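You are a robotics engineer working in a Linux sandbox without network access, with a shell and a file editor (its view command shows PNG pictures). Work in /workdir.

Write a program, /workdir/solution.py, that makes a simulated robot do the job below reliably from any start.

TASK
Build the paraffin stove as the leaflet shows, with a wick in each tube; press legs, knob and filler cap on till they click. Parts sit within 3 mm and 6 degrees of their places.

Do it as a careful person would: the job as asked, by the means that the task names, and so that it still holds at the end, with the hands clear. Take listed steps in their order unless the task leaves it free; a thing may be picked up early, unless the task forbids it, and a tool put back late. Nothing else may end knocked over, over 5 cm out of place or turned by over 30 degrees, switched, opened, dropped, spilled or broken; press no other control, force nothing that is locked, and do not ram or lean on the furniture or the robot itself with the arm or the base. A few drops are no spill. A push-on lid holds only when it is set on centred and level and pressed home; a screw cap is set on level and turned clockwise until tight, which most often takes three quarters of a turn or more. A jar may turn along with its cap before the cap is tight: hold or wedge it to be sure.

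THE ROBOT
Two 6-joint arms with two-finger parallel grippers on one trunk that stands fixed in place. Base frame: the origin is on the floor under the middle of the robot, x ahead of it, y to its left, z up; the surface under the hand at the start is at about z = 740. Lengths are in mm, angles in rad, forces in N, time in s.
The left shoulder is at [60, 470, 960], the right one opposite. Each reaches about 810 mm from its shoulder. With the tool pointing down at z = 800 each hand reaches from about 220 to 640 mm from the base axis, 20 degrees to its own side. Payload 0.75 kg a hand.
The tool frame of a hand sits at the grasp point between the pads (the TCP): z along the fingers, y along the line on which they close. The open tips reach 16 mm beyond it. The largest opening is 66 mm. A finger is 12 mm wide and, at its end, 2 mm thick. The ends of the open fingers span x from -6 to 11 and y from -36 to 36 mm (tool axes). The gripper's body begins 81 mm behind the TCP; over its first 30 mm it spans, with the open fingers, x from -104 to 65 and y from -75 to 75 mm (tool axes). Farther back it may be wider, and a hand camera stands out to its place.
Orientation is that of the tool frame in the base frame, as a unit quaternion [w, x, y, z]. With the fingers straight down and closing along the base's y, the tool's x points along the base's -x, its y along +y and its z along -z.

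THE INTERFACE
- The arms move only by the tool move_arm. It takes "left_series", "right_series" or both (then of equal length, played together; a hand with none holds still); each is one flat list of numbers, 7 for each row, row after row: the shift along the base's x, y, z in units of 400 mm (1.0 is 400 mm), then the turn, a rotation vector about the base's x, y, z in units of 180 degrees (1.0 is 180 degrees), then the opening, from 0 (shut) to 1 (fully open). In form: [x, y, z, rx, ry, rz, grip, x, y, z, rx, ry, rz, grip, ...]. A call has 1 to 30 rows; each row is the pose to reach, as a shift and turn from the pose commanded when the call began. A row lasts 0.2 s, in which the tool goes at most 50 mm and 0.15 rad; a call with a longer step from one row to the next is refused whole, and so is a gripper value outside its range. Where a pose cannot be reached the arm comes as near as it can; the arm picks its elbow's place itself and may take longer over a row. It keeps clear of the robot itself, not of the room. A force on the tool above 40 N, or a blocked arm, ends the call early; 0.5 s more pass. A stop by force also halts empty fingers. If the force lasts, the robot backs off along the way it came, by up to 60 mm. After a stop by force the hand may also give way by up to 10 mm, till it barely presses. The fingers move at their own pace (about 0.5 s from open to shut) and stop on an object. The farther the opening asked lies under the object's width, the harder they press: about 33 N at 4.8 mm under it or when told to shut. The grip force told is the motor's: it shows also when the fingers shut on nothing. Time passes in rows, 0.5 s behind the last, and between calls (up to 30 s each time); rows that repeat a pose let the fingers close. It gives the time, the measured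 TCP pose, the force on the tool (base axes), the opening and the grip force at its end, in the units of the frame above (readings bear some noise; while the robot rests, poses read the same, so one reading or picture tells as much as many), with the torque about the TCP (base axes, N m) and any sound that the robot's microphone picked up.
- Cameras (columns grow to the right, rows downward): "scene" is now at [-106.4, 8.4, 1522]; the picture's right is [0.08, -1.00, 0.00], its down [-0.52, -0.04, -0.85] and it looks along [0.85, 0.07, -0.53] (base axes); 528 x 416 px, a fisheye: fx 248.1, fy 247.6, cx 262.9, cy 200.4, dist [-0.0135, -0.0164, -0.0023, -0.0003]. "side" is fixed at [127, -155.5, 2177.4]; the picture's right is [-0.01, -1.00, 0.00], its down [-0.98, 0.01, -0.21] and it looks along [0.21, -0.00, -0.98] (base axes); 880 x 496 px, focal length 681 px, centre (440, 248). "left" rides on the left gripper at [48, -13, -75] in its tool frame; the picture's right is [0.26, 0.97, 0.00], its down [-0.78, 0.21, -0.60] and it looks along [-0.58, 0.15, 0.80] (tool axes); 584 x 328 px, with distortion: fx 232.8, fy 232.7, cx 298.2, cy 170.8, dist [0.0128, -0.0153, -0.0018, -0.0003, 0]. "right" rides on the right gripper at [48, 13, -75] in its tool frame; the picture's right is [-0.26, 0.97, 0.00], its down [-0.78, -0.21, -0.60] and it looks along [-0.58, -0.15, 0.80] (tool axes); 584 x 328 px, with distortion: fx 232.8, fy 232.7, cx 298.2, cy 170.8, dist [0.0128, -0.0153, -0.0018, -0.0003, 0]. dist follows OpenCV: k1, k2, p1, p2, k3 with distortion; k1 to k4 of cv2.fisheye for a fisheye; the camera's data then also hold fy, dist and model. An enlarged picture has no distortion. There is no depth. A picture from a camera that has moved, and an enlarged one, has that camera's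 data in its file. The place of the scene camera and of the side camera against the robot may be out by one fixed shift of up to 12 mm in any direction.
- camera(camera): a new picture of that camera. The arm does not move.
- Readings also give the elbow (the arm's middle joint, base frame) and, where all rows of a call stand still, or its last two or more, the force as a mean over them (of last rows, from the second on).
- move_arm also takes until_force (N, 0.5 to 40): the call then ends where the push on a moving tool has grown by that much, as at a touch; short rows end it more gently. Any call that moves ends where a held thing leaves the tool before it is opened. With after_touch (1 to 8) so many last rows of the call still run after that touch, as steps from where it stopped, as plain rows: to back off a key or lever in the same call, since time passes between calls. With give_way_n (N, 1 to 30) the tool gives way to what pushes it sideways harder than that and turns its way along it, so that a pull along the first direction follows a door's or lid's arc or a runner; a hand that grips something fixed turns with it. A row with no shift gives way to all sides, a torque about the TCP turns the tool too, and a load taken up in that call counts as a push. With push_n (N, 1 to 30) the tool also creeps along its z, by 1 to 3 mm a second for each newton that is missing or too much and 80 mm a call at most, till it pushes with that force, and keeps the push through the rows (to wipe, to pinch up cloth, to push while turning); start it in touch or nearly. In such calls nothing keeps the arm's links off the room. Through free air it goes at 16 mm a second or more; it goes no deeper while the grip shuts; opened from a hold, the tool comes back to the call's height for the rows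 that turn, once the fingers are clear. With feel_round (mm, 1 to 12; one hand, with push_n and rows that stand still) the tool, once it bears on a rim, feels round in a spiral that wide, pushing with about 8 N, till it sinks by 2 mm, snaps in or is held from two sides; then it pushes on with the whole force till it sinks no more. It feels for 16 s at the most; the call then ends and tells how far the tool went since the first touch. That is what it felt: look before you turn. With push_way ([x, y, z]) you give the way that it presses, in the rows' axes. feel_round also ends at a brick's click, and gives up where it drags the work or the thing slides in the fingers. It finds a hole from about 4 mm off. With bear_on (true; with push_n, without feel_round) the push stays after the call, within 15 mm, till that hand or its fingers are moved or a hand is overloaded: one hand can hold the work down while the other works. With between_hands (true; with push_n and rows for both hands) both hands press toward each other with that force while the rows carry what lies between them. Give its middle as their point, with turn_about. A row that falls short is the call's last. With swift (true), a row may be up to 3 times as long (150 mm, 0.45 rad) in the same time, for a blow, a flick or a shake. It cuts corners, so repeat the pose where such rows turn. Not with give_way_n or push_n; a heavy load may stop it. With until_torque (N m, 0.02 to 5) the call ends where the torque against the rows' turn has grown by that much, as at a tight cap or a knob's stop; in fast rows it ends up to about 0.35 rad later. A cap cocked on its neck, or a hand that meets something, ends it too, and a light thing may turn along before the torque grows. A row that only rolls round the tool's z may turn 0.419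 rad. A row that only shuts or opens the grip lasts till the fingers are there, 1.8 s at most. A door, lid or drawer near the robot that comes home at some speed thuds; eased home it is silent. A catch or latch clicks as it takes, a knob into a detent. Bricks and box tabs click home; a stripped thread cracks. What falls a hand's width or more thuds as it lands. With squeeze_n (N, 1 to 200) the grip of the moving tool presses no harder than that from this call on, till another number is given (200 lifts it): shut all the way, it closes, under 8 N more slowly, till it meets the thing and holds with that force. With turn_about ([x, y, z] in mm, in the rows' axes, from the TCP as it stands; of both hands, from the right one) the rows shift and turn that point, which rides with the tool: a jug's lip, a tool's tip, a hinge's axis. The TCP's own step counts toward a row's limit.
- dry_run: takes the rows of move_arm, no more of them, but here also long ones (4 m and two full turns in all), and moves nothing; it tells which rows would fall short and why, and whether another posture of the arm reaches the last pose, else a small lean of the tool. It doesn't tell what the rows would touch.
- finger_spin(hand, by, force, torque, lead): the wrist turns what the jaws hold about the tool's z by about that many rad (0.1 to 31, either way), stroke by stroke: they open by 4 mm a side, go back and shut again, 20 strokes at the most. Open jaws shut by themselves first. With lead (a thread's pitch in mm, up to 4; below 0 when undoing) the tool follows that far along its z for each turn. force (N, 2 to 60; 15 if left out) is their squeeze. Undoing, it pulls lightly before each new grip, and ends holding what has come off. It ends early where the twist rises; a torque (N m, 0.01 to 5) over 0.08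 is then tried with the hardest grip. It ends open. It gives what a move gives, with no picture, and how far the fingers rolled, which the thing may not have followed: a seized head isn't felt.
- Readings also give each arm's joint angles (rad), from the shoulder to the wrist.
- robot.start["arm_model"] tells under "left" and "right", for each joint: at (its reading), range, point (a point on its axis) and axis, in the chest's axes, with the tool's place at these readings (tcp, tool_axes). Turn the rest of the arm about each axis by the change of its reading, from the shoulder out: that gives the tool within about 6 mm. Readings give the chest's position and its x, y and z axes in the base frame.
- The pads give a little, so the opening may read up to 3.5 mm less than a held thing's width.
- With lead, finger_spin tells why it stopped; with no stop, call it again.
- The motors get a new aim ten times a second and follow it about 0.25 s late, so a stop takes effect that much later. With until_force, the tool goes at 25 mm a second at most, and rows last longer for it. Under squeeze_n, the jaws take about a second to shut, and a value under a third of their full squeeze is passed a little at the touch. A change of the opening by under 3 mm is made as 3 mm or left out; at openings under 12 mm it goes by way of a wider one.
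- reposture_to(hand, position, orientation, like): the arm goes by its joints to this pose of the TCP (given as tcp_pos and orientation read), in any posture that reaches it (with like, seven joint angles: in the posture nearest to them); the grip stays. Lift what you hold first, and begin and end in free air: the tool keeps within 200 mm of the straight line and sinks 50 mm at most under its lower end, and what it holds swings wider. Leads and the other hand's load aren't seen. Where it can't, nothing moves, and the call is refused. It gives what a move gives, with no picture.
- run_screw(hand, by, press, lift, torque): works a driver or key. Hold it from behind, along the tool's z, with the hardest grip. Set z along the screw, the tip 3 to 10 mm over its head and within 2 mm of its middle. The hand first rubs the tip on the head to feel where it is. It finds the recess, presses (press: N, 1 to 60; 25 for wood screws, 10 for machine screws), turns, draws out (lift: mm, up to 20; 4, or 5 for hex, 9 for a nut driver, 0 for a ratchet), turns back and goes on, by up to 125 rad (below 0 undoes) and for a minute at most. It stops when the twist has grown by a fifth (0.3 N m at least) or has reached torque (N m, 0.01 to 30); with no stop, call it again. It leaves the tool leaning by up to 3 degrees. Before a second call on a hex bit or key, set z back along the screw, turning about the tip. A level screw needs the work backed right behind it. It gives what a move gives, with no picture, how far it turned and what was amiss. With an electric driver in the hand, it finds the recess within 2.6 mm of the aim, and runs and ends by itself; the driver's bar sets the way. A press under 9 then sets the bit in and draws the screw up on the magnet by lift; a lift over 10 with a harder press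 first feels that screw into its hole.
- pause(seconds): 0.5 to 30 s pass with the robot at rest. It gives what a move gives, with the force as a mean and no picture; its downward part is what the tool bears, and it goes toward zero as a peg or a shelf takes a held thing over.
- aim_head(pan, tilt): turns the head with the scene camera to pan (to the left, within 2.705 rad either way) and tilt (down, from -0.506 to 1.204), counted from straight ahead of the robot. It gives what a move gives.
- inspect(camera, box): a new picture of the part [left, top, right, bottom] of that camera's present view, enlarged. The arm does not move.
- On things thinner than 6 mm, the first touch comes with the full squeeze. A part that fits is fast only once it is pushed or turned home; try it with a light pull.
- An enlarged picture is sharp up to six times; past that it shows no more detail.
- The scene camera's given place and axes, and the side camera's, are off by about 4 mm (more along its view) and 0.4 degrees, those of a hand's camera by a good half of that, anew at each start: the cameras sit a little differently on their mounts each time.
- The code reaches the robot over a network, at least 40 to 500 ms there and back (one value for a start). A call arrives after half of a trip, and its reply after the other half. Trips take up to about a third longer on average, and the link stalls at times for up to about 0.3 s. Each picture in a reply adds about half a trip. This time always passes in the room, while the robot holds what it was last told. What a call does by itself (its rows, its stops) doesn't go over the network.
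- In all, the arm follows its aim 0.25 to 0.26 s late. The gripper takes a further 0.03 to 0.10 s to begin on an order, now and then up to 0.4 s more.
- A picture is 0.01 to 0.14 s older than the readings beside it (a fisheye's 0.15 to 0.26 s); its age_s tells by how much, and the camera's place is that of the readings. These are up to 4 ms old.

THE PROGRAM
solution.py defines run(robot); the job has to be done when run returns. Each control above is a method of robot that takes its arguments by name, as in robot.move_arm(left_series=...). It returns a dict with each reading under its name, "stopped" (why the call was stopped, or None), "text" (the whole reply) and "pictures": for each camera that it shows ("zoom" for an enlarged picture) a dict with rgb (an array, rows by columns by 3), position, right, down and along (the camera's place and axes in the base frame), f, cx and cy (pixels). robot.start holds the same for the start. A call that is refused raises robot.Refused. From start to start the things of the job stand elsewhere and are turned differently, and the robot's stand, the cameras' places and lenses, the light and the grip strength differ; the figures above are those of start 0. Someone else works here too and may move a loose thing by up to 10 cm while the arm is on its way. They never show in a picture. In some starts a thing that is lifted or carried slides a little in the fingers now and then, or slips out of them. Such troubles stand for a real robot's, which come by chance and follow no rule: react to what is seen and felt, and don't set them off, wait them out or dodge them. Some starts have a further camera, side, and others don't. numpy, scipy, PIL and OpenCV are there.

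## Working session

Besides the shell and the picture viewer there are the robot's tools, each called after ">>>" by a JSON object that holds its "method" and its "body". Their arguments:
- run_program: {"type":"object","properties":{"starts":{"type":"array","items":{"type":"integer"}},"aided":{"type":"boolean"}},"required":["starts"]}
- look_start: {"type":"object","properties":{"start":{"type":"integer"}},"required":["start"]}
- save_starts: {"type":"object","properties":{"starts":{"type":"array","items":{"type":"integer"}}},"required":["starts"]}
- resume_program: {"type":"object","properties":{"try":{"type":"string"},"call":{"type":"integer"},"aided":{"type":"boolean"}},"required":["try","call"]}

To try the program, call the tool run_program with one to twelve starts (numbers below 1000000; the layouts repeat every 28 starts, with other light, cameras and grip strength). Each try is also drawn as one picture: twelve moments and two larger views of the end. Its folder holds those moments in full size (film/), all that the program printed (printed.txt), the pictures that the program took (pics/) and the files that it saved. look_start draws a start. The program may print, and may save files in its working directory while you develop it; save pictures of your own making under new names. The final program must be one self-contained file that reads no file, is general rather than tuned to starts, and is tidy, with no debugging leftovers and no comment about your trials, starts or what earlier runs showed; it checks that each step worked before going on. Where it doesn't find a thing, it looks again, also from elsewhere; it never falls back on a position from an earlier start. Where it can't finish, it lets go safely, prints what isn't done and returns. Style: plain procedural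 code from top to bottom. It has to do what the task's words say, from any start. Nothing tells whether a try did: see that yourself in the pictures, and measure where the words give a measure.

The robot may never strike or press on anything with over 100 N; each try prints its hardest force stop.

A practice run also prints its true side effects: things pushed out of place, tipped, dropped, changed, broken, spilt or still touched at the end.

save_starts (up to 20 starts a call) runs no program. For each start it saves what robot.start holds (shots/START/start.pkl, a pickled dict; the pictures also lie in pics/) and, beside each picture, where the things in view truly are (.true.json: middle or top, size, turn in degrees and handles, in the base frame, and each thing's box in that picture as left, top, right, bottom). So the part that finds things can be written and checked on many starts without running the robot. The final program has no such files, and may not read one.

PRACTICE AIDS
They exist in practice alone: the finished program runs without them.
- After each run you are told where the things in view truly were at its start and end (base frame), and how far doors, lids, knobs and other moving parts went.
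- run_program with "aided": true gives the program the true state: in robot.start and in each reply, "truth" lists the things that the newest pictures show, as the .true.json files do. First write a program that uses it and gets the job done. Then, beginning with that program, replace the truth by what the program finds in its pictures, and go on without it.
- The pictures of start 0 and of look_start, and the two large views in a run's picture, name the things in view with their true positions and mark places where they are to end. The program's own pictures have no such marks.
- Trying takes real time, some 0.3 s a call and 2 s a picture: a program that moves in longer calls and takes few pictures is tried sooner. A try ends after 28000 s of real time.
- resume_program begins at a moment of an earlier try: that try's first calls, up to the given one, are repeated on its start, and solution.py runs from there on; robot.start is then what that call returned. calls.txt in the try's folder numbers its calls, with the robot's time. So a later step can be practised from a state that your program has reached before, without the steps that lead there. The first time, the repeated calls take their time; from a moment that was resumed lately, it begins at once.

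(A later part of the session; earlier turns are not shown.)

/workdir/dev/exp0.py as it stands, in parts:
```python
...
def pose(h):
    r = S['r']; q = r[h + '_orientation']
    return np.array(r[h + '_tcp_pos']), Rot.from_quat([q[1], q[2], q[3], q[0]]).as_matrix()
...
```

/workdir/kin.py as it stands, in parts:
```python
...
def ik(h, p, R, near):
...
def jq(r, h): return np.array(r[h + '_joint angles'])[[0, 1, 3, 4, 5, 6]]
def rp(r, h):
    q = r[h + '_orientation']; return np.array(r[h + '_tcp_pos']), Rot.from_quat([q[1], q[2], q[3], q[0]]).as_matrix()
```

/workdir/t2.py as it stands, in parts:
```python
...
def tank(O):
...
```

```bash
mkdir -p /workdir/src; cd /workdir; python3 - <<'E'
import pickle,numpy as np
from kin import *
np.set_printoptions(precision=4,suppress=True,linewidth=200)
for h in ('left','right'):
    M=[];P=[]
    for s in range(28):
        st=pickle.load(open(f'shots/{s}/start.pkl','rb')); p=st['pictures'][h]; t,R=rp(st,h); Rc=np.array([p['right'],p['down'],p['along']]).T
        M.append(R.T@Rc); P.append(Rc.T@(p['position']-t))
    m=Rot.from_matrix(M).mean(); print(h,m.as_euler('ZYZ',True),m.as_matrix()@np.mean(P,0),np.std(P,0),(Rot.from_matrix(M)*m.inv()).as_rotvec().std(0))
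A=[]
for s in range(28):
    st=pickle.load(open(f'shots/{s}/start.pkl','rb'))
    for h in ('left','right'):
        a=st['arm_model'][h]; P=np.array(a['point']); t=np.array(a['tcp']); q=np.array(a['at']); ax=np.array(a['axis'])
        u=P[3]-P[1]; A.append([np.linalg.norm(u),np.arctan2(np.hypot(u[0],u[1]),u[2])-q[1],np.linalg.norm(P[5]-P[3]),np.linalg.norm(t-P[5]),*(t+[0,0,960]-st[h+'_tcp_pos']),*((q-st[h+'_joint angles'])[[0,1,3,4,5,6]]*1e3)])
print(np.mean(A,0),np.std(A,0))
for n in ('tray','tray0','tray1','tray2','tray3'):
    p=pickle.load(open(f'runs/009_start11/{n}.pkl','rb'))[0]; print(p['position'],p['along'],p['right'],p['rgb'].shape,p['f'],p['cx'],p['cy'])
import glob,json
for f in sorted(glob.glob('runs/005_start0/pics/*zoom.json'))[:2]: print(json.load(open(f)))
print({k:v for k,v in st['pictures']['scene'].items() if k!='rgb'})
E
cat runs/005_start0/solution.py | tail -20
```

```text
left [165.1216  36.6461 -89.9603] [ 47.6422 -12.6344 -75.6012] [0.2743 0.2173 0.1719] [0.0012 0.0013 0.001 ]
right [-165.1471   36.6566  -90.0026] [ 47.7779  12.6543 -74.7673] [0.5422 0.425  0.3381] [0.0013 0.0013 0.0008]
[305.8571   0.196  300.009  199.7421   0.0018  -0.0661   0.0018   0.0511   0.025    0.1093  -0.0971  -0.0811  -0.0516] [0.0259 0.0001 0.0356 0.044  0.1172 0.1074 0.1009 0.5799 0.5486 0.5421 0.5255 0.5947 0.555 ]
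[ 383.2 -110.3 1006.5] [ 0.7136  0.6065 -0.3505] [-0.6007  0.7872  0.1393] (328, 584, 3) 232.8 298.2 170.8
[ 383.2 -110.3 1006.3] [ 0.7135  0.6064 -0.3508] [-0.6007  0.7873  0.1392] (327, 584, 3) 934.2 328.6 554.0
[ 383.1 -110.3 1006.2] [ 0.7134  0.6064 -0.3511] [-0.6007  0.7873  0.1392] (327, 584, 3) 934.2 404.4 681.5
[ 383.1 -110.4 1006. ] [ 0.7133  0.6063 -0.3515] [-0.6007  0.7873  0.1392] (327, 584, 3) 932.2 288.5 382.3
[ 383.1 -110.6 1006.1] [ 0.7132  0.6062 -0.3519] [-0.6007  0.7873  0.1389] (327, 584, 3) 913.4 832.5 673.3
{'position': [-132.7, -31.0, 1485.7], 'right': [-0.385, -0.9229, 0.0], 'down': [-0.7501, 0.3129, -0.5827], 'along': [0.5378, -0.2243, -0.8127], 'f': 1388.5, 'cx': 521.7, 'cy': 132.2, 'age_s': 0.19}
{'position': [-132.7, -31.0, 1485.7], 'right': [-0.385, -0.9229, 0.0], 'down': [-0.7501, 0.3129, -0.5827], 'along': [0.5378, -0.2243, -0.8127], 'f': 1438.7, 'cx': 166.1, 'cy': 259.9, 'age_s': 0.207}
{'position': array([-151.2,   24. , 1467.8]), 'right': array([ 0.3957, -0.9184,  0.    ]), 'down': array([-0.856 , -0.3688, -0.3624]), 'along': array([ 0.3328,  0.1434, -0.932 ]), 'f': 248.1, 'cx': 262.9, 'cy': 200.4, 'fy': 247.6, 'dist': array([-0.0135, -0.0164, -0.0023, -0.0003]), 'model': 'fisheye', 'age_s': 0.204}
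    tr = s['truth']
    if isinstance(tr, dict): tr = tr['things']
    tank = np.array([t for t in tr if t['name'] == 'stove tank'][0]['centre'])
    L = (np.array([300, 520, 1100]) - s['left_tcp_pos']) / 400
    R = (np.array([300, -600, 1100]) - s['right_tcp_pos']) / 400
    n = 16
    r = robot.move_arm(left_series=sum([list(L*(i+1)/n) + [0,0,0,1] for i in range(n)], []), right_series=sum([list(R*(i+1)/n) + [0,0,0,1] for i in range(n)], []))
    r = robot.aim_head(pan=float(np.arctan2(tank[1]-30, tank[0])), tilt=0.95)
    r = robot.camera(camera='scene')
    p = r['pictures']['scene']
    D = {'scene': p, 'truth': r.get('truth')}
    seen = {}
    for i, (dx, dy) in enumerate([(-170, 110), (-170, -110), (-150, -320), (80, -280), (0, 0), (0, 250), (-140, 250)]):
        c = proj(p, [tank[0] + dx, tank[1] + dy, 770])
        r = robot.inspect(camera='scene', box=[int(c[0]-44), int(c[1]-44), int(c[0]+44), int(c[1]+44)])
        D[i] = r['pictures']['zoom']; D['t%d' % i] = r.get('truth')
        for t in r['truth']:
            if 'knob' in t['name'] or 'cap' in t['name']: seen[t['name']] = t
    for t in seen.values(): print({k: v for k, v in t.items() if k != 'box'})
    pickle.dump(D, open('survey.pkl', 'wb'))
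```

```bash
cd /workdir; python3 - <<'E'
import pickle,numpy as np
from kin import *
np.set_printoptions(precision=2,suppress=True,linewidth=200)
for s in range(0,28,2):
    st=pickle.load(open(f'shots/{s}/start.pkl','rb')); o=[]
    for h in ('left','right'):
        p=st['pictures'][h]; t,R=rp(st,h); Rc=np.array([p['right'],p['down'],p['along']]).T
        Ra=np.array(st['arm_model'][h]['tool_axes']).T
        sg=1 if h=='left' else -1
        M=Rot.from_euler('ZYZ',[165.14*sg,36.65,-90],True).as_matrix()
        o+=[Ra.T@(p['position']-t),Rot.from_matrix(Ra.T@Rc@M.T).as_rotvec()*1e3,Rot.from_matrix(Ra.T@R).as_rotvec()*1e3]
    print(s,*o)
L=pickle.load(open('runs/008_start11/log.pkl','rb'));n=0
for name,kw,r,pics,cmd in L:
    if 'left_tcp_pos' in r: last=r
    if name=='camera' and kw['camera']=='right' and n<8:
        n+=1;h='right';p=pics[h]; Rc=np.array([p['right'],p['down'],p['along']]).T; t,R=rp(last,h); Rt=Rc@M.T
        print(Rt.T@(p['position']-t),Rot.from_matrix(R.T@Rt).as_rotvec()*1e3,(ik(h,p['position']-Rt@[48,12.7,-75],Rt,jq(last,h))-jq(last,h))*1e3)
E
```

```text
0 [ 47.64 -12.27 -75.45] [-1.73 -0.89  0.17] [-0.9   1.05  0.55] [ 48.28  12.89 -75.02] [-1.6  -0.72 -0.45] [ 0.9  -1.3  -0.54]
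2 [ 47.71 -12.58 -75.38] [ 0.47 -1.24 -0.4 ] [0.45 0.4  0.55] [ 47.99  12.61 -74.84] [ 0.38 -1.19 -1.48] [ 0.9 -1.8 -0.1]
4 [ 47.85 -12.62 -75.35] [ 1.21 -0.    0.14] [ 0.3 -0.   0. ] [ 47.3   13.1  -74.91] [ 0.98  0.08 -0.83] [-0.1  0.1 -0.7]
6 [ 47.65 -12.5  -75.47] [-0.03  0.09  0.27] [1.   0.8  0.56] [ 48.02  12.15 -75.1 ] [-0.36  0.09 -0.33] [-0.1   1.4   0.29]
8 [ 47.8  -12.69 -75.58] [-1.58  0.04  0.66] [-1.2  -0.1  -1.21] [ 48.58  12.55 -74.74] [-1.41  0.06 -0.66] [-0.   -0.1   0.15]
10 [ 47.65 -12.84 -75.28] [-0.43  0.15 -0.93] [ 1.61 -1.24 -1.25] [ 47.14  12.97 -74.59] [-0.33  0.08 -1.94] [-0.2  -1.31 -1.24]
12 [ 47.88 -12.34 -75.7 ] [0.88 0.16 0.36] [ 0.6  -1.1  -0.85] [ 47.61  12.27 -74.38] [ 0.82  0.11 -0.78] [-1.3   1.   -0.76]
14 [ 47.88 -13.06 -75.35] [ 1.11 -0.44  0.31] [ 0.   -1.   -0.25] [ 47.57  13.35 -74.76] [ 0.58 -0.19 -0.61] [ 0.    1.49 -0.96]
16 [ 47.59 -13.1  -75.69] [-0.46  1.12 -0.06] [ 1.2  -0.6   1.05] [ 47.57  13.27 -74.62] [-0.52  1.35 -0.9 ] [-1.4  -0.5  -0.55]
18 [ 47.67 -12.94 -75.76] [ 1.35 -1.15  1.15] [ 0.05 -0.3  -0.9 ] [ 47.47  13.54 -74.76] [ 0.97 -1.36 -0.14] [ 0.2  -0.41 -1.45]
20 [ 47.44 -12.93 -75.66] [-0.49 -0.55 -1.43] [ 1.6   0.9  -0.14] [ 48.25  13.22 -74.81] [-0.78 -0.59 -2.43] [-1.55 -0.51 -1.35]
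22 [ 47.83 -12.67 -75.45] [-0.37  0.37  0.27] [ 0.05 -0.6   0.45] [ 47.13  12.67 -74.84] [-0.62  0.64 -0.45] [-1.15  0.1  -0.9 ]
24 [ 47.43 -12.36 -75.8 ] [-0.51  0.24  0.85] [-0.4  0.1  0.2] [ 48.18  11.74 -74.55] [-1.1  -0.01 -0.12] [-0.9  -0.01 -0.85]
26 [ 47.66 -12.45 -75.74] [0.01 0.45 0.67] [ 0.8   0.   -0.45] [ 48.31  11.93 -74.63] [ 0.03  0.27 -0.49] [-0.6  0.3 -0.4]
[ 48.06  13.23 -74.94] [ 0.51 -0.41 -0.52] [ 1.67 -2.1   2.58 -4.17 -3.09  4.45]
[ 47.75  13.47 -74.88] [ 0.22 -0.56 -0.05] [ 2.43 -3.4   3.52 -0.31 -2.21  0.41]
[ 48.21  12.75 -75.46] [ 0.7  -2.47 -0.78] [ 2.11 -1.66  2.2  -3.48  1.11  4.62]
[ 48.06  13.13 -75.46] [-0.64 -2.77  0.42] [ 1.23 -2.37  1.63 -0.85 -1.26  3.36]
[ 47.96  12.94 -75.02] [ 2.04 -2.45  0.38] [ 1.02 -3.49  6.31  6.72 -5.74 -2.87]
[ 48.45  13.3  -74.8 ] [ 6.86 -0.14  5.67] [ 3.66 -0.78  2.23 -8.53  0.4  15.46]
[ 48.32  13.4  -75.49] [-0.44  0.    1.29] [ 2.59 -4.21  4.96  0.15 -2.26  3.48]
[ 47.24  13.27 -75.24] [ 1.27 -0.28 -0.2 ] [ 1.24 -1.48 -1.7  -1.09  0.18  1.33]
```

```bash
cd /workdir/src; cat > a_core.py <<'E'
"""Builds the paraffin stove: knob, filler cap, wicks, sleeves, wind shield, flame spreader, legs and pot stand.

All places are measured by fitting edge models of the parts to the pictures. Both arms are first calibrated on the
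tank. One hand then carries a part while the other hand's camera watches it go in. Poses are 4 x 4 matrices in mm.
"""
from types import SimpleNamespace as Record

import cv2
import numpy as np
from scipy.optimize import least_squares
from scipy.spatial.transform import Rotation

DEG = np.pi / 180
UP = np.array([0., 0., 1.])
RNG = np.random.default_rng(0)
WORLD = Record(robot=None, arms=[], things=[], tank=None, board=None, scene_fix=np.eye(4), scene=None, views=[],
               sounds=[])


class Trouble(Exception):
    """A step did not work out."""


# ---------------------------------------------------------------- poses

def shift(x, y=None, z=None):
    p = np.asarray(x, float) if y is None else np.stack(np.broadcast_arrays(x, y, z), -1)
    T = np.tile(np.eye(4), p.shape[:-1] + (1, 1))
    T[..., :3, 3] = p
    return T


def spin(axis, angle):
    angle = np.asarray(angle, float)
    T = np.tile(np.eye(4), angle.shape + (1, 1))
    i, j = (axis + 1) % 3, (axis + 2) % 3
    T[..., i, i] = T[..., j, j] = np.cos(angle)
    T[..., j, i] = np.sin(angle)
    T[..., i, j] = -np.sin(angle)
    return T


def twist(x, pivot=np.zeros(3)):
    """Turns by the rotation vector x[3:] about the pivot and shifts by x[:3]."""
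    T = np.eye(4)
    T[:3, :3] = Rotation.from_rotvec(x[3:]).as_matrix()
    T[:3, 3] = x[:3] + pivot - T[:3, :3] @ pivot
    return T


def gap(A, B, point=np.zeros(3)):
    """Shift of a body's point and turn of the body on the way from pose B to pose A."""
    return np.r_[carry(A, point) - carry(B, point), Rotation.from_matrix(A[:3, :3] @ B[:3, :3].T).as_rotvec()]


def inv(T):
    return np.linalg.inv(T)


def carry(T, points):
    points = np.asarray(points, float)
    if points.ndim == 1:
        return T[..., :3, :3] @ points + T[..., :3, 3]
    return points @ np.swapaxes(T[..., :3, :3], -1, -2) + T[..., None, :3, 3]


def norm(v):
    return np.linalg.norm(v, axis=-1)


def unit(v):
    return v / (norm(v)[..., None] + 1e-12)


def polar(radius, angle, z=0.):
    return np.stack(np.broadcast_arrays(radius * np.cos(angle), radius * np.sin(angle), z), -1)


def swing(a, b, pivot):
    """The smallest turn about the pivot that takes direction a to direction b."""
    axis = np.cross(a, b)
    return twist(np.r_[0, 0, 0, unit(axis) * np.arctan2(norm(axis), a @ b)], pivot)


# ---------------------------------------------------------------- arm kinematics

JOINTS = [0, 1, 3, 4, 5, 6]
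LOWEST = np.array([-1.9, -1.3, 0.35, -2.7, -1.75, -2.95])
HIGHEST = np.array([1.9, 1.15, 2.9, 2.7, 2.0, 2.95])
ELBOW = np.array([59.55, 0., 300.])
FOREARM, HAND, LONGEST = 300., 199.74, 592.
PAD = np.array([4., 0., 10.])


def links(arm, q):
    """Upper arm, forearm and tool as the robot itself reckons them."""
    q = np.asarray(q)
    upper = shift(arm.shoulder) @ spin(2, q[..., 0]) @ spin(1, q[..., 1])
    fore = upper @ shift(ELBOW) @ spin(1, q[..., 2])
    wrist = fore @ shift(FOREARM * UP) @ spin(2, q[..., 3]) @ spin(1, q[..., 4]) @ spin(2, q[..., 5])
    return upper, fore, wrist @ shift(HAND * UP)


def tool_pose(arm, q=None):
    """Where the tool truly is."""
    return arm.base @ links(arm, (arm.q if q is None else q) + arm.offset)[2]


def solve_read(arm, T, bend):
    """Joint angles for tool poses as the robot reckons them; bend is the sign of the wrist's pitch."""
    w = carry(T, -HAND * UP) - arm.shoulder
    d, upper = np.minimum(norm(w), 605.), norm(ELBOW)
    lean = np.arctan2(norm(w[..., :2]), w[..., 2])
    q1 = np.arctan2(w[..., 1], w[..., 0])
    q2 = lean - np.arccos(np.clip((upper ** 2 + d * d - FOREARM ** 2) / (2 * upper * d), -1, 1))
    q2 = q2 - np.arctan2(ELBOW[0], ELBOW[2])
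    q3 = lean + np.arccos(np.clip((FOREARM ** 2 + d * d - upper ** 2) / (2 * FOREARM * d), -1, 1)) - q2
    M = spin(1, -q2 - q3) @ spin(2, -q1) @ T
    return np.stack([q1, q2, q3, np.arctan2(bend * M[..., 1, 2], bend * M[..., 0, 2]),
                     bend * np.arccos(np.clip(M[..., 2, 2], -1, 1)),
                     np.arctan2(bend * M[..., 2, 1], -bend * M[..., 2, 0])], -1)


def solve(arm, T, bend=None):
    """Joint angles that bring the tool truly to T."""
    bend = np.sign(arm.q[4] + arm.offset[4]) if bend is None else bend
    return solve_read(arm, inv(arm.base) @ T, bend) - arm.offset


def reachable(q, spare=0.):
    upper = norm(ELBOW)
    fold = q[..., 2] - np.arctan2(ELBOW[0], ELBOW[2])
    stretch = np.sqrt(upper ** 2 + FOREARM ** 2 + 2 * upper * FOREARM * np.cos(fold))
    inside = ((q > LOWEST + spare) & (q < HIGHEST - spare)).all(-1)
    return inside & (stretch < LONGEST - 100 * spare) & (np.abs(q[..., 4]) > 0.17 + spare)


def jacobian(arm, q, point=np.zeros(3)):
    here = links(arm, q)[2]
    return np.array([gap(T, here, point) for T in links(arm, q + 1e-5 * np.eye(6))[2]]).T * 1e5


E
cat > b_shapes.py <<'E'
# ---------------------------------------------------------------- shapes

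def tube(inner, outer, low, high, x=0., y=0.):
    return shift(x, y, (low + high) / 2), (outer, outer, (high - low) / 2), inner


def block(x0, x1, y0, y1, low, high, turn=0.):
    centre = shift((x0 + x1) / 2, (y0 + y1) / 2, (low + high) / 2)
    return spin(2, turn) @ centre, ((x1 - x0) / 2, (y1 - y0) / 2, (high - low) / 2), -1.


def model(solids, rings=(), sides=(), lines=(), colour=None):
    """Solids block the way and the view. Rings (radius, z, x, y), the outlines of upright round walls
    (radius, low, high, x, y) and lines are what shows as edges. Beads stand for the part while it is carried."""
    beads = []
    for T, half, inner in solids:
        for z in np.linspace(-half[2], half[2], int(half[2] / 11) + 2):
            if inner < 0:
                beads.append(carry(T, [[x, y, z] for x in (-half[0], 0, half[0]) for y in (-half[1], half[1])]))
                continue
            for r in [half[0]] + ([inner] if half[0] - 20 > inner > 20 else []):
                beads.append(carry(T, polar(r, np.linspace(0, 2 * np.pi, int(r / 3.3) + 4, endpoint=False), z)))
    beads = np.vstack(beads)
    return Record(solids=solids, rings=[(*r, 0, 0)[:4] for r in rings], sides=[(*s, 0, 0)[:5] for s in sides],
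                  lines=np.array(lines, float).reshape(-1, 2, 3), colour=colour, beads=beads,
                  middle=(beads.min(0) + beads.max(0)) / 2, height=beads[:, 2].max(), radius=norm(beads[:, :2]).max())


TUBES = polar(38.5, (22.5 + 45 * np.arange(8)) * DEG)[:, :2]
SOCKETS = polar(88., np.array([0, 120, 240]) * DEG)[:, :2]
NECK, PIN = np.array([48.6, -76.2]), np.array([-108., 0.])
FINS = np.array([60, 180, 300]) * DEG

TANK = model(
    [tube(0, 112, 0, 44), tube(0, 104, 44, 54), tube(0, 85, 54, 61), tube(0, 74.5, 123, 126), tube(73, 74.5, 126, 132),
     tube(52.5, 54, 126, 132), tube(0, 21, 126, 135), tube(0, 25, 126, 130), tube(7.8, 11, 54, 72, *NECK),
     tube(0, 3, 88, 102, *PIN), block(-118, -20, -6.5, 6.5, 85, 88)]
    + [tube(4.25, 6.8, 60, 128.5, *p) for p in TUBES] + [tube(5.25, 8.9, 54, 84, *p) for p in SOCKETS],
    rings=[(21, 135), (74.5, 132), (74.5, 123), (54, 132), (54, 126), (7.8, 72, *NECK), (10.9, 70.5, *NECK),
           (2, 102, *PIN), (3, 88, *PIN)]
    + [(r, z, *p) for p in TUBES for r, z in ((4.25, 126.8), (6.8, 128.5))]
    + [(r, z, *p) for p in SOCKETS for r, z in ((5.25, 82.7), (8.9, 84))],
    sides=[(112, 10, 30), (11, 61, 70, *NECK), (3, 89, 100, *PIN)] + [(8.9, 66, 82, *p) for p in SOCKETS],
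    colour='green')
WICK = model([tube(0, 4, 0, 83)], rings=[(3, 83), (3, 0)], sides=[(3.95, 1, 82)], colour='white')
LEG = model([tube(0, 5, 0, 166), tube(0, 3, 166, 177)], rings=[(2, 177), (5, 166), (4, 0)],
            sides=[(5, 1, 166), (3, 167, 176)])
KNOB = model([tube(0, 9, 0, 19), tube(0, 7, 19, 22)], rings=[(9, 0), (6.5, 22)], sides=[(9, 0, 19)], colour='red')
CAP = model([tube(0, 15, 0, 14)], rings=[(15, 0), (14, 14)], sides=[(15, 0, 13)], colour='yellow')
INNER = model([tube(26.5, 29, 0, 85)], rings=[(29, 84), (26.8, 84), (29, 1)], sides=[(27.8, 4, 81)])
OUTER = model([tube(47.5, 50, 0, 90)], rings=[(50, 89), (47.8, 89), (50, 1)], sides=[(49, 4, 86)])
SHIELD = model([tube(68, 70.5, 0, 92)], rings=[(70.5, 91), (68.3, 91), (70.5, 1)], sides=[(69.5, 4, 88)])
SPREADER = model([tube(0, 25, 0, 8), tube(0, 29.5, 8, 11), tube(0, 5, 11, 28)], rings=[(29.5, 9), (5, 28)],
                 sides=[(5, 13, 27)], colour='dark')
STAND = model([tube(55, 100, 0, 4)] + [block(48, 98, -2.5, 2.5, 4, 23, a) for a in FINS],
              rings=[(100, 4), (55, 4), (100, 0), (55, 0)] + [(3.8, 4, *p) for p in SOCKETS],
              lines=[carry(spin(2, a), [[52, y, z], [98, y, z]]) for a in FINS for y in (-2.5, 2.5) for z in (4, 23)],
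              colour='dark')
BOARD = model([block(-200, 130, -350, 385, -12, 0), block(-235, 600, -800, 800, -60, -12)])
CART = model([block(-400, 150, -600, 600, 0, 850), block(-400, 20, -150, 150, 850, 1700)])

GRIPPER = np.array([(0, y, -93, 17) for y in np.linspace(-62, 62, 7)]
                   + [(0, y, z, 30) for y in (-8, 8) for z in (-118, -148)] + [(0, 0, -178, 32), (0, 0, -205, 36)]
                   + [(x, y, z, 17) for x, z in ((-42, -112), (-62, -122), (-86, -112), (-88, -95)) for y in (-10, 10)]
                   + [(28, 0, -105, 13)], float)


def finger_edges(z):
    """Back edge, front edge, inner face and outer face of a shut finger at z in the tool frame."""
    return (np.interp(z, [-75, -66, 16], [-26, -31, -1]), np.interp(z, [-75, -62, -50, -39, 16], [18, 30, 32, 22, 10]),
            0.102 * (16 - z), np.minimum(2 + 0.38 * (16 - z), 27))


def finger_balls():
    balls = []
    for z in (15, 11, 5, -3, -13, -26, -40, -54, -69):
        back, front, inner, outer = finger_edges(z)
        r = (outer - inner) / 2
        balls += [(x, side * (inner + r), z, r) for x in np.linspace(back + .7 * r, front - .7 * r, 3) for side in (1, -1)]
    return np.array(balls)


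FINGERS = finger_balls()


def hand_balls(arm, width):
    fingers = FINGERS + np.outer(np.sign(FINGERS[:, 1]), [0, width / 2, 0, 0])
    lens = arm.mount[:3, 3]
    return np.vstack([fingers, GRIPPER, [(*(lens + [3, 0, -7]), 13), (*(lens + [-6, 0, -22]), 10)]])


def arm_balls(arm, q, width=None, load=None):
    """Balls (x, y, z, radius) that cover hand, forearm, upper arm and load, for any number of postures."""
    upper, fore, tool = (arm.base @ T for T in links(arm, q + arm.offset))
    groups = [(tool, hand_balls(arm, arm.width if width is None else width)),
              (fore, np.array([(0, 0, z, 44 if z == 0 else 34) for z in np.linspace(0, 280, 8)])),
              (upper, np.array([(0, 0, z, 44) for z in np.linspace(0, 300, 7)] + [(0, 0, -50, 70)]))]
    if load is not None:
        groups.append((tool, np.c_[load, np.zeros(len(load))]))
    centres = np.concatenate([carry(T, balls[:, :3]) for T, balls in groups], -2)
    return centres, np.concatenate([balls[:, 3] for _, balls in groups])


def pack(bodies):
    """Solids of the bodies (model, pose), as arrays."""
    solids = [(T @ S, half, inner) for shape, T in bodies for S, half, inner in shape.solids]
    into = inv(np.array([s[0] for s in solids]))
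    return Record(turn=into[:, :3, :3].transpose(2, 1, 0).reshape(3, -1).astype(np.float32),
                  move=into[:, :3, 3].T.astype(np.float32), half=np.array([s[1] for s in solids], np.float32).T,
                  inner=np.array([s[2] for s in solids], np.float32))


def pose_of(thing):
    return tool_pose(thing.arm) @ thing.hold if thing.arm else thing.pose


def room(*without):
    """All that is known to stand about, but for the things named."""
    bodies = [(t.shape, pose_of(t)) for t in WORLD.things
              if t.pose is not None and not any(t is w for w in without)]
    return pack(bodies + [(CART, np.eye(4))])


def local(points, solids):
    return (points.astype(np.float32) @ solids.turn).reshape(points.shape[:-1] + solids.move.shape) + solids.move


def distance(points, solids):
    """Distance from each point to the nearest solid."""
    flat, out = points.reshape(-1, 3), []
    for i in range(0, len(flat), 2000):
        p = local(flat[i:i + 2000], solids)
        r, d = np.sqrt(p[:, 0] ** 2 + p[:, 1] ** 2), np.abs(p) - solids.half
        wall = np.maximum(np.where(solids.inner > 0, solids.inner - r, -99), r - solids.half[0])
        d[:, 0] = np.where(solids.inner < 0, d[:, 0], wall)
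        d[:, 1, solids.inner >= 0] = -99
        out.append((np.sqrt((np.maximum(d, 0) ** 2).sum(1)) + np.minimum(d.max(1), 0)).min(1))
    return np.concatenate(out).reshape(points.shape[:-1])


def blocked(points, eye, solids, skin=0.6):
    """Which points lie behind a solid, seen from the eye."""
    o = local(points, solids)
    d = local(eye, solids) - o + 1e-6
    half = solids.half - np.array([[skin / 2], [skin / 2], [skin / 3]])
    a, b = (-half - o) / d, (half - o) / d
    near = np.maximum(np.minimum(a, b).max(1), skin / norm(points - eye)[:, None])
    far = np.minimum(np.maximum(a, b).min(1), 1)
    closest = np.clip(-(o[:, :2] * d[:, :2]).sum(1) / (d[:, :2] ** 2).sum(1), near, far)
    r_min, r_near, r_far = (np.hypot(o[:, 0] + t * d[:, 0], o[:, 1] + t * d[:, 1]) for t in (closest, near, far))
    in_wall = (r_min < half[0]) & (np.maximum(r_near, r_far) > solids.inner + skin / 2)
    return ((near < far) & ((solids.inner < 0) | in_wall)).any(1)


def shaded(points, eye, centres, radii):
    """Which points lie behind one of the balls, seen from the eye."""
    keep = norm(centres - eye) > radii + 4
    c, reach = centres[keep] - eye, norm(points - eye)[:, None]
    along = unit(points - eye) @ c.T
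    t = np.clip(along, 0, reach)
    return ((c * c).sum(1) - 2 * t * along + t * t < (radii[keep] + 1.5) ** 2).any(1)


E
cat > c_vision.py <<'E'
# ---------------------------------------------------------------- pictures

def picture_pose(p):
    T = shift(p['position'])
    T[:3, :3] = Rotation.from_matrix(np.array([p['right'], p['down'], p['along']], float).T).as_matrix()
    return T


def develop(p, arm):
    """A picture with its lens, its place and the arms as they stood."""
    pic = Record(rgb=np.asarray(p['rgb']), arm=arm, given=picture_pose(p), f=np.array([p['f'], p.get('fy', p['f'])]),
                 centre=np.array([p['cx'], p['cy']]), lens=p.get('model'), dist=p.get('dist'), fields={},
                 doubt=0.4 if arm else 1.5)
    if arm:
        arm.q = settle_reading(arm, arm.q, pic.given @ inv(arm.given_mount), 0.1)
        pic.q = arm.q
    pic.stance = [(a, a.q, a.width) for a in WORLD.arms]
    return pic


def snap(arm, box=None):
    """A new picture from a hand's camera or, with no arm given, from the scene camera."""
    name = arm.side if arm else 'scene'
    if box is None:
        return develop(WORLD.robot.camera(camera=name)['pictures'][name], arm)
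    return develop(WORLD.robot.inspect(camera=name, box=[int(b) for b in box])['pictures']['zoom'], arm)


def camera_pose(pic):
    return tool_pose(pic.arm, pic.q) @ pic.arm.mount if pic.arm else WORLD.scene_fix @ pic.given


def pixels(pic, points, camera=None):
    p = carry(inv(camera_pose(pic) if camera is None else camera), points)
    flat = p[..., :2] / np.maximum(p[..., 2:], 1e-3)
    r = np.minimum(norm(flat), 50)[..., None] + 1e-9
    if pic.lens == 'fisheye':
        a = np.arctan(r)
        flat = unit(flat) * a * np.polyval([*pic.dist[::-1], 1], a * a)
    elif pic.lens:
        k1, k2, p1, p2, k3 = pic.dist
        r2, x, y = np.minimum(r * r, 3.), flat[..., :1], flat[..., 1:]
        skew = np.concatenate([2 * p1 * x * y + p2 * (r2 + 2 * x * x), p1 * (r2 + 2 * y * y) + 2 * p2 * x * y], -1)
        flat = flat * np.polyval([k3, k2, k1, 1], r2) + skew * (r2 < 3)
    return pic.centre + pic.f * flat


def in_frame(pic, uv, border=3):
    return ((uv > border) & (uv < np.array(pic.rgb.shape[1::-1]) - 1 - border)).all(-1)


def zoom(arm, points, margin):
    """An enlarged picture that shows the points with so many mm around them."""
    whole = arm.whole if arm else WORLD.scene
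    camera = tool_pose(arm) @ arm.mount if arm else camera_pose(whole)
    around = np.vstack([np.eye(3), -np.eye(3)]) * margin
    uv = pixels(whole, (np.reshape(points, (-1, 1, 3)) + around).reshape(-1, 3), camera)
    size = np.array(whole.rgb.shape[1::-1], float)
    low, high = np.clip(uv.min(0), 0, size), np.clip(uv.max(0), 0, size)
    shape = size if arm else np.full(2, size[0])
    half = np.minimum(shape * max(((high - low) / shape).max(), 1 / 6), size) / 2
    if arm and half[0] > 0.4 * size[0]:
        return snap(arm)
    middle = np.clip((low + high) / 2, half, size - half)
    return snap(arm, np.r_[middle - half, middle + half].round())


def sample(image, uv):
    flat = np.clip(uv, -9, 9999).reshape(-1, 2).astype(np.float32)
    grid = np.resize(flat, (len(flat) // 1000 + 1, 1000, 2))
    values = cv2.remap(image, grid, None, cv2.INTER_LINEAR)
    return values.reshape(-1, *image.shape[2:])[:len(flat)].reshape(uv.shape[:-1] + image.shape[2:])


def edge_field(pic, blur):
    """Thin edges as vectors of twice their angle, spread over so many pixels."""
    if 'thin' not in pic.fields:
        tone = cv2.GaussianBlur(np.sqrt(pic.rgb.astype(np.float32) + 4), (0, 0), 0.9)
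        gx, gy = cv2.Sobel(tone, -1, 1, 0) / 8, cv2.Sobel(tone, -1, 0, 1) / 8
        z = ((gx + 1j * gy) ** 2).sum(2)
        strength, angle = np.abs(z).astype(np.float32), np.angle(z) / 2
        here = np.dstack(np.meshgrid(np.arange(z.shape[1]), np.arange(z.shape[0])))
        step = np.dstack([np.cos(angle), np.sin(angle)])
        crest = (strength >= sample(strength, here + step)) & (strength >= sample(strength, here - step))
        pic.grain = 3 * np.sqrt(np.percentile(strength, 35)) + 0.04
        z = z * crest / (strength + pic.grain ** 2)
        pic.fields.update(tone=tone, thin=np.dstack([z.real, z.imag]).astype(np.float32))
    if blur not in pic.fields:
        pic.fields[blur] = cv2.GaussianBlur(pic.fields['thin'], (0, 0), blur) * np.float32(2.5 * blur)
    return pic.fields[blur]


def edge_score(pic, uv, normals, blur):
    doubled = np.stack([normals[..., 0] ** 2 - normals[..., 1] ** 2, 2 * normals[..., 0] * normals[..., 1]], -1)
    return np.clip((sample(edge_field(pic, blur), uv) * doubled).sum(-1), -0.3, 1)


def outline(shape, eye, spacing):
    """Points on the model's edges with their directions, for an eye in the model's frame."""
    points, ways = [], []
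    lines = list(shape.lines)
    for r, z, x, y in shape.rings:
        a = np.linspace(0, 2 * np.pi, int(np.clip(2 * np.pi * r / spacing, 6, 22 + r)), endpoint=False)
        points.append(polar(r, a, z) + [x, y, 0])
        ways.append(polar(1, a + np.pi / 2))
    for r, low, high, x, y in shape.sides:
        d = eye[:2] - [x, y]
        for a in np.arctan2(d[1], d[0]) + np.array([1, -1]) * np.arccos(min(1, r / (norm(d) + 1e-6))):
            lines.append(polar(r, a, np.array([low, high])) + [x, y, 0])
    for a, b in lines:
        n = int(np.clip(norm(b - a) / spacing, 2, 40))
        points.append(a + np.outer((np.arange(n) + .5) / n, b - a))
        ways.append(np.tile(unit(b - a), (n, 1)))
    return np.vstack(points), np.vstack(ways)


def robot_balls(stance):
    balls = [arm_balls(arm, q, width) for arm, q, width in stance]
    return np.vstack([b[0] for b in balls]), np.concatenate([b[1] for b in balls])


def sightings(shape, T, pic, others):
    """The edge points that the picture should show, and how they move in it with the model's pose."""
    camera, pivot = camera_pose(pic), carry(T, shape.middle)
    eye = camera[:3, 3]
    scale = pic.f[0] / max(norm(pivot - eye), 50)
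    points, ways = outline(shape, carry(inv(T), eye), 5 / scale)
    points, ways = carry(T, points), ways @ T[:3, :3].T
    keep = in_frame(pic, pixels(pic, points, camera)) & (np.abs((ways * unit(points - eye)).sum(1)) < 0.97)
    if others is not None:
        keep &= ~blocked(points, eye, pack([(shape, T)])) & ~blocked(points, eye, others)
        keep &= ~shaded(points, eye, *robot_balls(pic.stance))
    points, ways = points[keep], ways[keep]
    uv = pixels(pic, points, camera)
    slope = np.stack([pixels(pic, points + 0.01 * e, camera) - uv for e in np.eye(3)], -1) * 100
    along = unit((slope @ ways[..., None])[..., 0])
    J = np.concatenate([slope, np.cross((points - pivot)[:, None], slope)], -1)
    return Record(pic=pic, uv=uv, normals=along[:, ::-1] * [1, -1], J=J, scale=scale, slip=pic.doubt * scale)


def slack(shifts, turns, point=None, axes=np.eye(3)):
    """How unsure a pose is: mm along and degrees about the axes, turning about the point or the model's middle."""
    return [(np.broadcast_to(shifts, 3), np.broadcast_to(turns, 3) * DEG, point, axes)]


def spread(slacks, pivot):
    columns = []
    for shifts, turns, point, axes in slacks:
        lever = np.zeros(3) if point is None else pivot - point
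        columns += [np.r_[a * s, 0, 0, 0] for a, s in zip(axes.T, shifts)]
        columns += [np.r_[np.cross(a, lever), a] * t for a, t in zip(axes.T, turns)]
    return np.linalg.cholesky(np.transpose(columns) @ np.array(columns) + np.diag([1e-6] * 3 + [1e-10] * 3))


def stacked(seen, L):
    """Pixel shifts for all unknowns: the pose, and a small shift of each picture."""
    for i, s in enumerate(seen):
        s.A = np.concatenate([s.J @ L, np.zeros((len(s.uv), 2, 2 * len(seen)))], -1)
        s.A[:, :, 6 + 2 * i:8 + 2 * i] = s.slip * np.eye(2)
    return np.vstack([(s.A * s.normals[..., None]).sum(1) for s in seen])


def climb(seen, L, start):
    """Random search from many guesses, on ever sharper edges, for the pose that suits the pictures best."""
    across = stacked(seen, L)
    metric, stride = across.T @ across / len(across), len(across) // 260 + 1

    def merit(x, blur):
        total = [edge_score(s.pic, s.uv[::stride] + np.tensordot(x, s.A[::stride], (-1, -1)), s.normals[::stride], blur)
                 for s in seen]
        return np.concatenate(total, -1).mean(-1) - 0.004 * (x * x).sum(-1)

    wander = np.sqrt(np.trace(metric))
    blurs = [b for b in (12, 6, 3, 1.5) if b < max(wander / 3.5, 3.1)]
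    x = np.vstack([start, 1.2 * RNG.normal(size=(1500, len(start)))])
    x = x[np.r_[0, np.argsort(-merit(x, blurs[0]))[:31]]]
    for blur in blurs:
        step = np.linalg.cholesky(np.linalg.inv(metric / (0.6 * blur) ** 2 + 5 * np.eye(len(start))))
        for size in (1, 1, 0.7, 0.7, 0.4):
            tries = x[:, None] + size * RNG.normal(size=(len(x), 14, len(start))) @ step.T
            tries[:, 0] = x
            merits = merit(tries, blur)
            x = tries[np.arange(len(x)), merits.argmax(1)]
        x = x[np.argsort(-merits.max(1))[:max(8, len(x) * 2 // 3)]]
    return x[0]


def nearest_edges(s, uv, reach):
    """For each point the way along its normal to the best edge nearby, and a weight."""
    edge_field(s.pic, 1.5)
    steps = np.arange(-reach - 1, reach + 1.01, 0.5)
    line = uv[:, None] + steps[:, None] * s.normals[:, None]
    tone = sum(sample(s.pic.fields['tone'], line + k * s.normals[:, None, ::-1] * [1, -1]) for k in (-1.5, 0, 1.5)) / 3
    g = norm(tone[:, 2:] - tone[:, :-2])
    left, mid, right = g[:, :-2], g[:, 1:-1], g[:, 2:]
    merit = mid * (mid >= left) * (mid >= right) * np.exp(-(steps[2:-2] / reach) ** 2 * 1.5)
    pick = np.arange(len(uv)), merit.argmax(1)
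    bend = np.minimum(left[pick] - 2 * mid[pick] + right[pick], -1e-6)
    way = steps[2:-2][pick[1]] + 0.5 * np.clip(0.5 * (left[pick] - right[pick]) / bend, -1, 1)
    return way, (merit[pick] > 0) * mid[pick] ** 2 / (mid[pick] ** 2 + s.pic.grain ** 2) * in_frame(s.pic, uv)


def fit(shape, guess, slacks, pics, others):
    """The model's pose by the pictures, with a score from 0 to 1 for how well its edges are borne out."""
    pivot = carry(guess, shape.middle)
    L = spread(slacks, pivot)
    x, T = np.zeros(6 + 2 * len(pics)), guess
    for reach in (None, None, 3, 2, 2):
        seen = [sightings(shape, T, pic, others) for pic in pics]
        if sum(len(s.uv) for s in seen) < 10:
            return Record(pose=guess, score=0., count=0, seen=seen)
        across = stacked(seen, L)
        for s in seen:
            s.uv = s.uv - s.A[..., :6] @ x[:6]
        if reach is None:
            x = climb(seen, L, x)
        else:
            found = [nearest_edges(s, s.uv + s.A @ x, reach) for s in seen]
            goal = across @ x + np.concatenate([f[0] for f in found])
            noise = np.concatenate([np.full(len(s.uv), np.hypot(0.5, 0.12 * s.scale)) for s in seen])
            for _ in range(6):
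                weight = np.concatenate([f[1] for f in found]) / (noise ** 2 + (across @ x - goal) ** 2) / 3
                info = across.T @ (across * weight[:, None])
                x = np.linalg.solve(info + np.eye(len(x)), across.T @ (weight * goal))
        T = twist(L @ x[:6], pivot) @ guess
    scores = np.concatenate([edge_score(s.pic, s.uv + s.A @ x, s.normals, 1.5) for s in seen])
    return Record(pose=T, score=scores.mean(), count=len(scores), seen=seen, x=x, stray=norm(x[:6]),
                  cover=L @ np.linalg.inv(info + np.eye(len(x)))[:6, :6] @ L.T)


E
```

```text
(no output)
```

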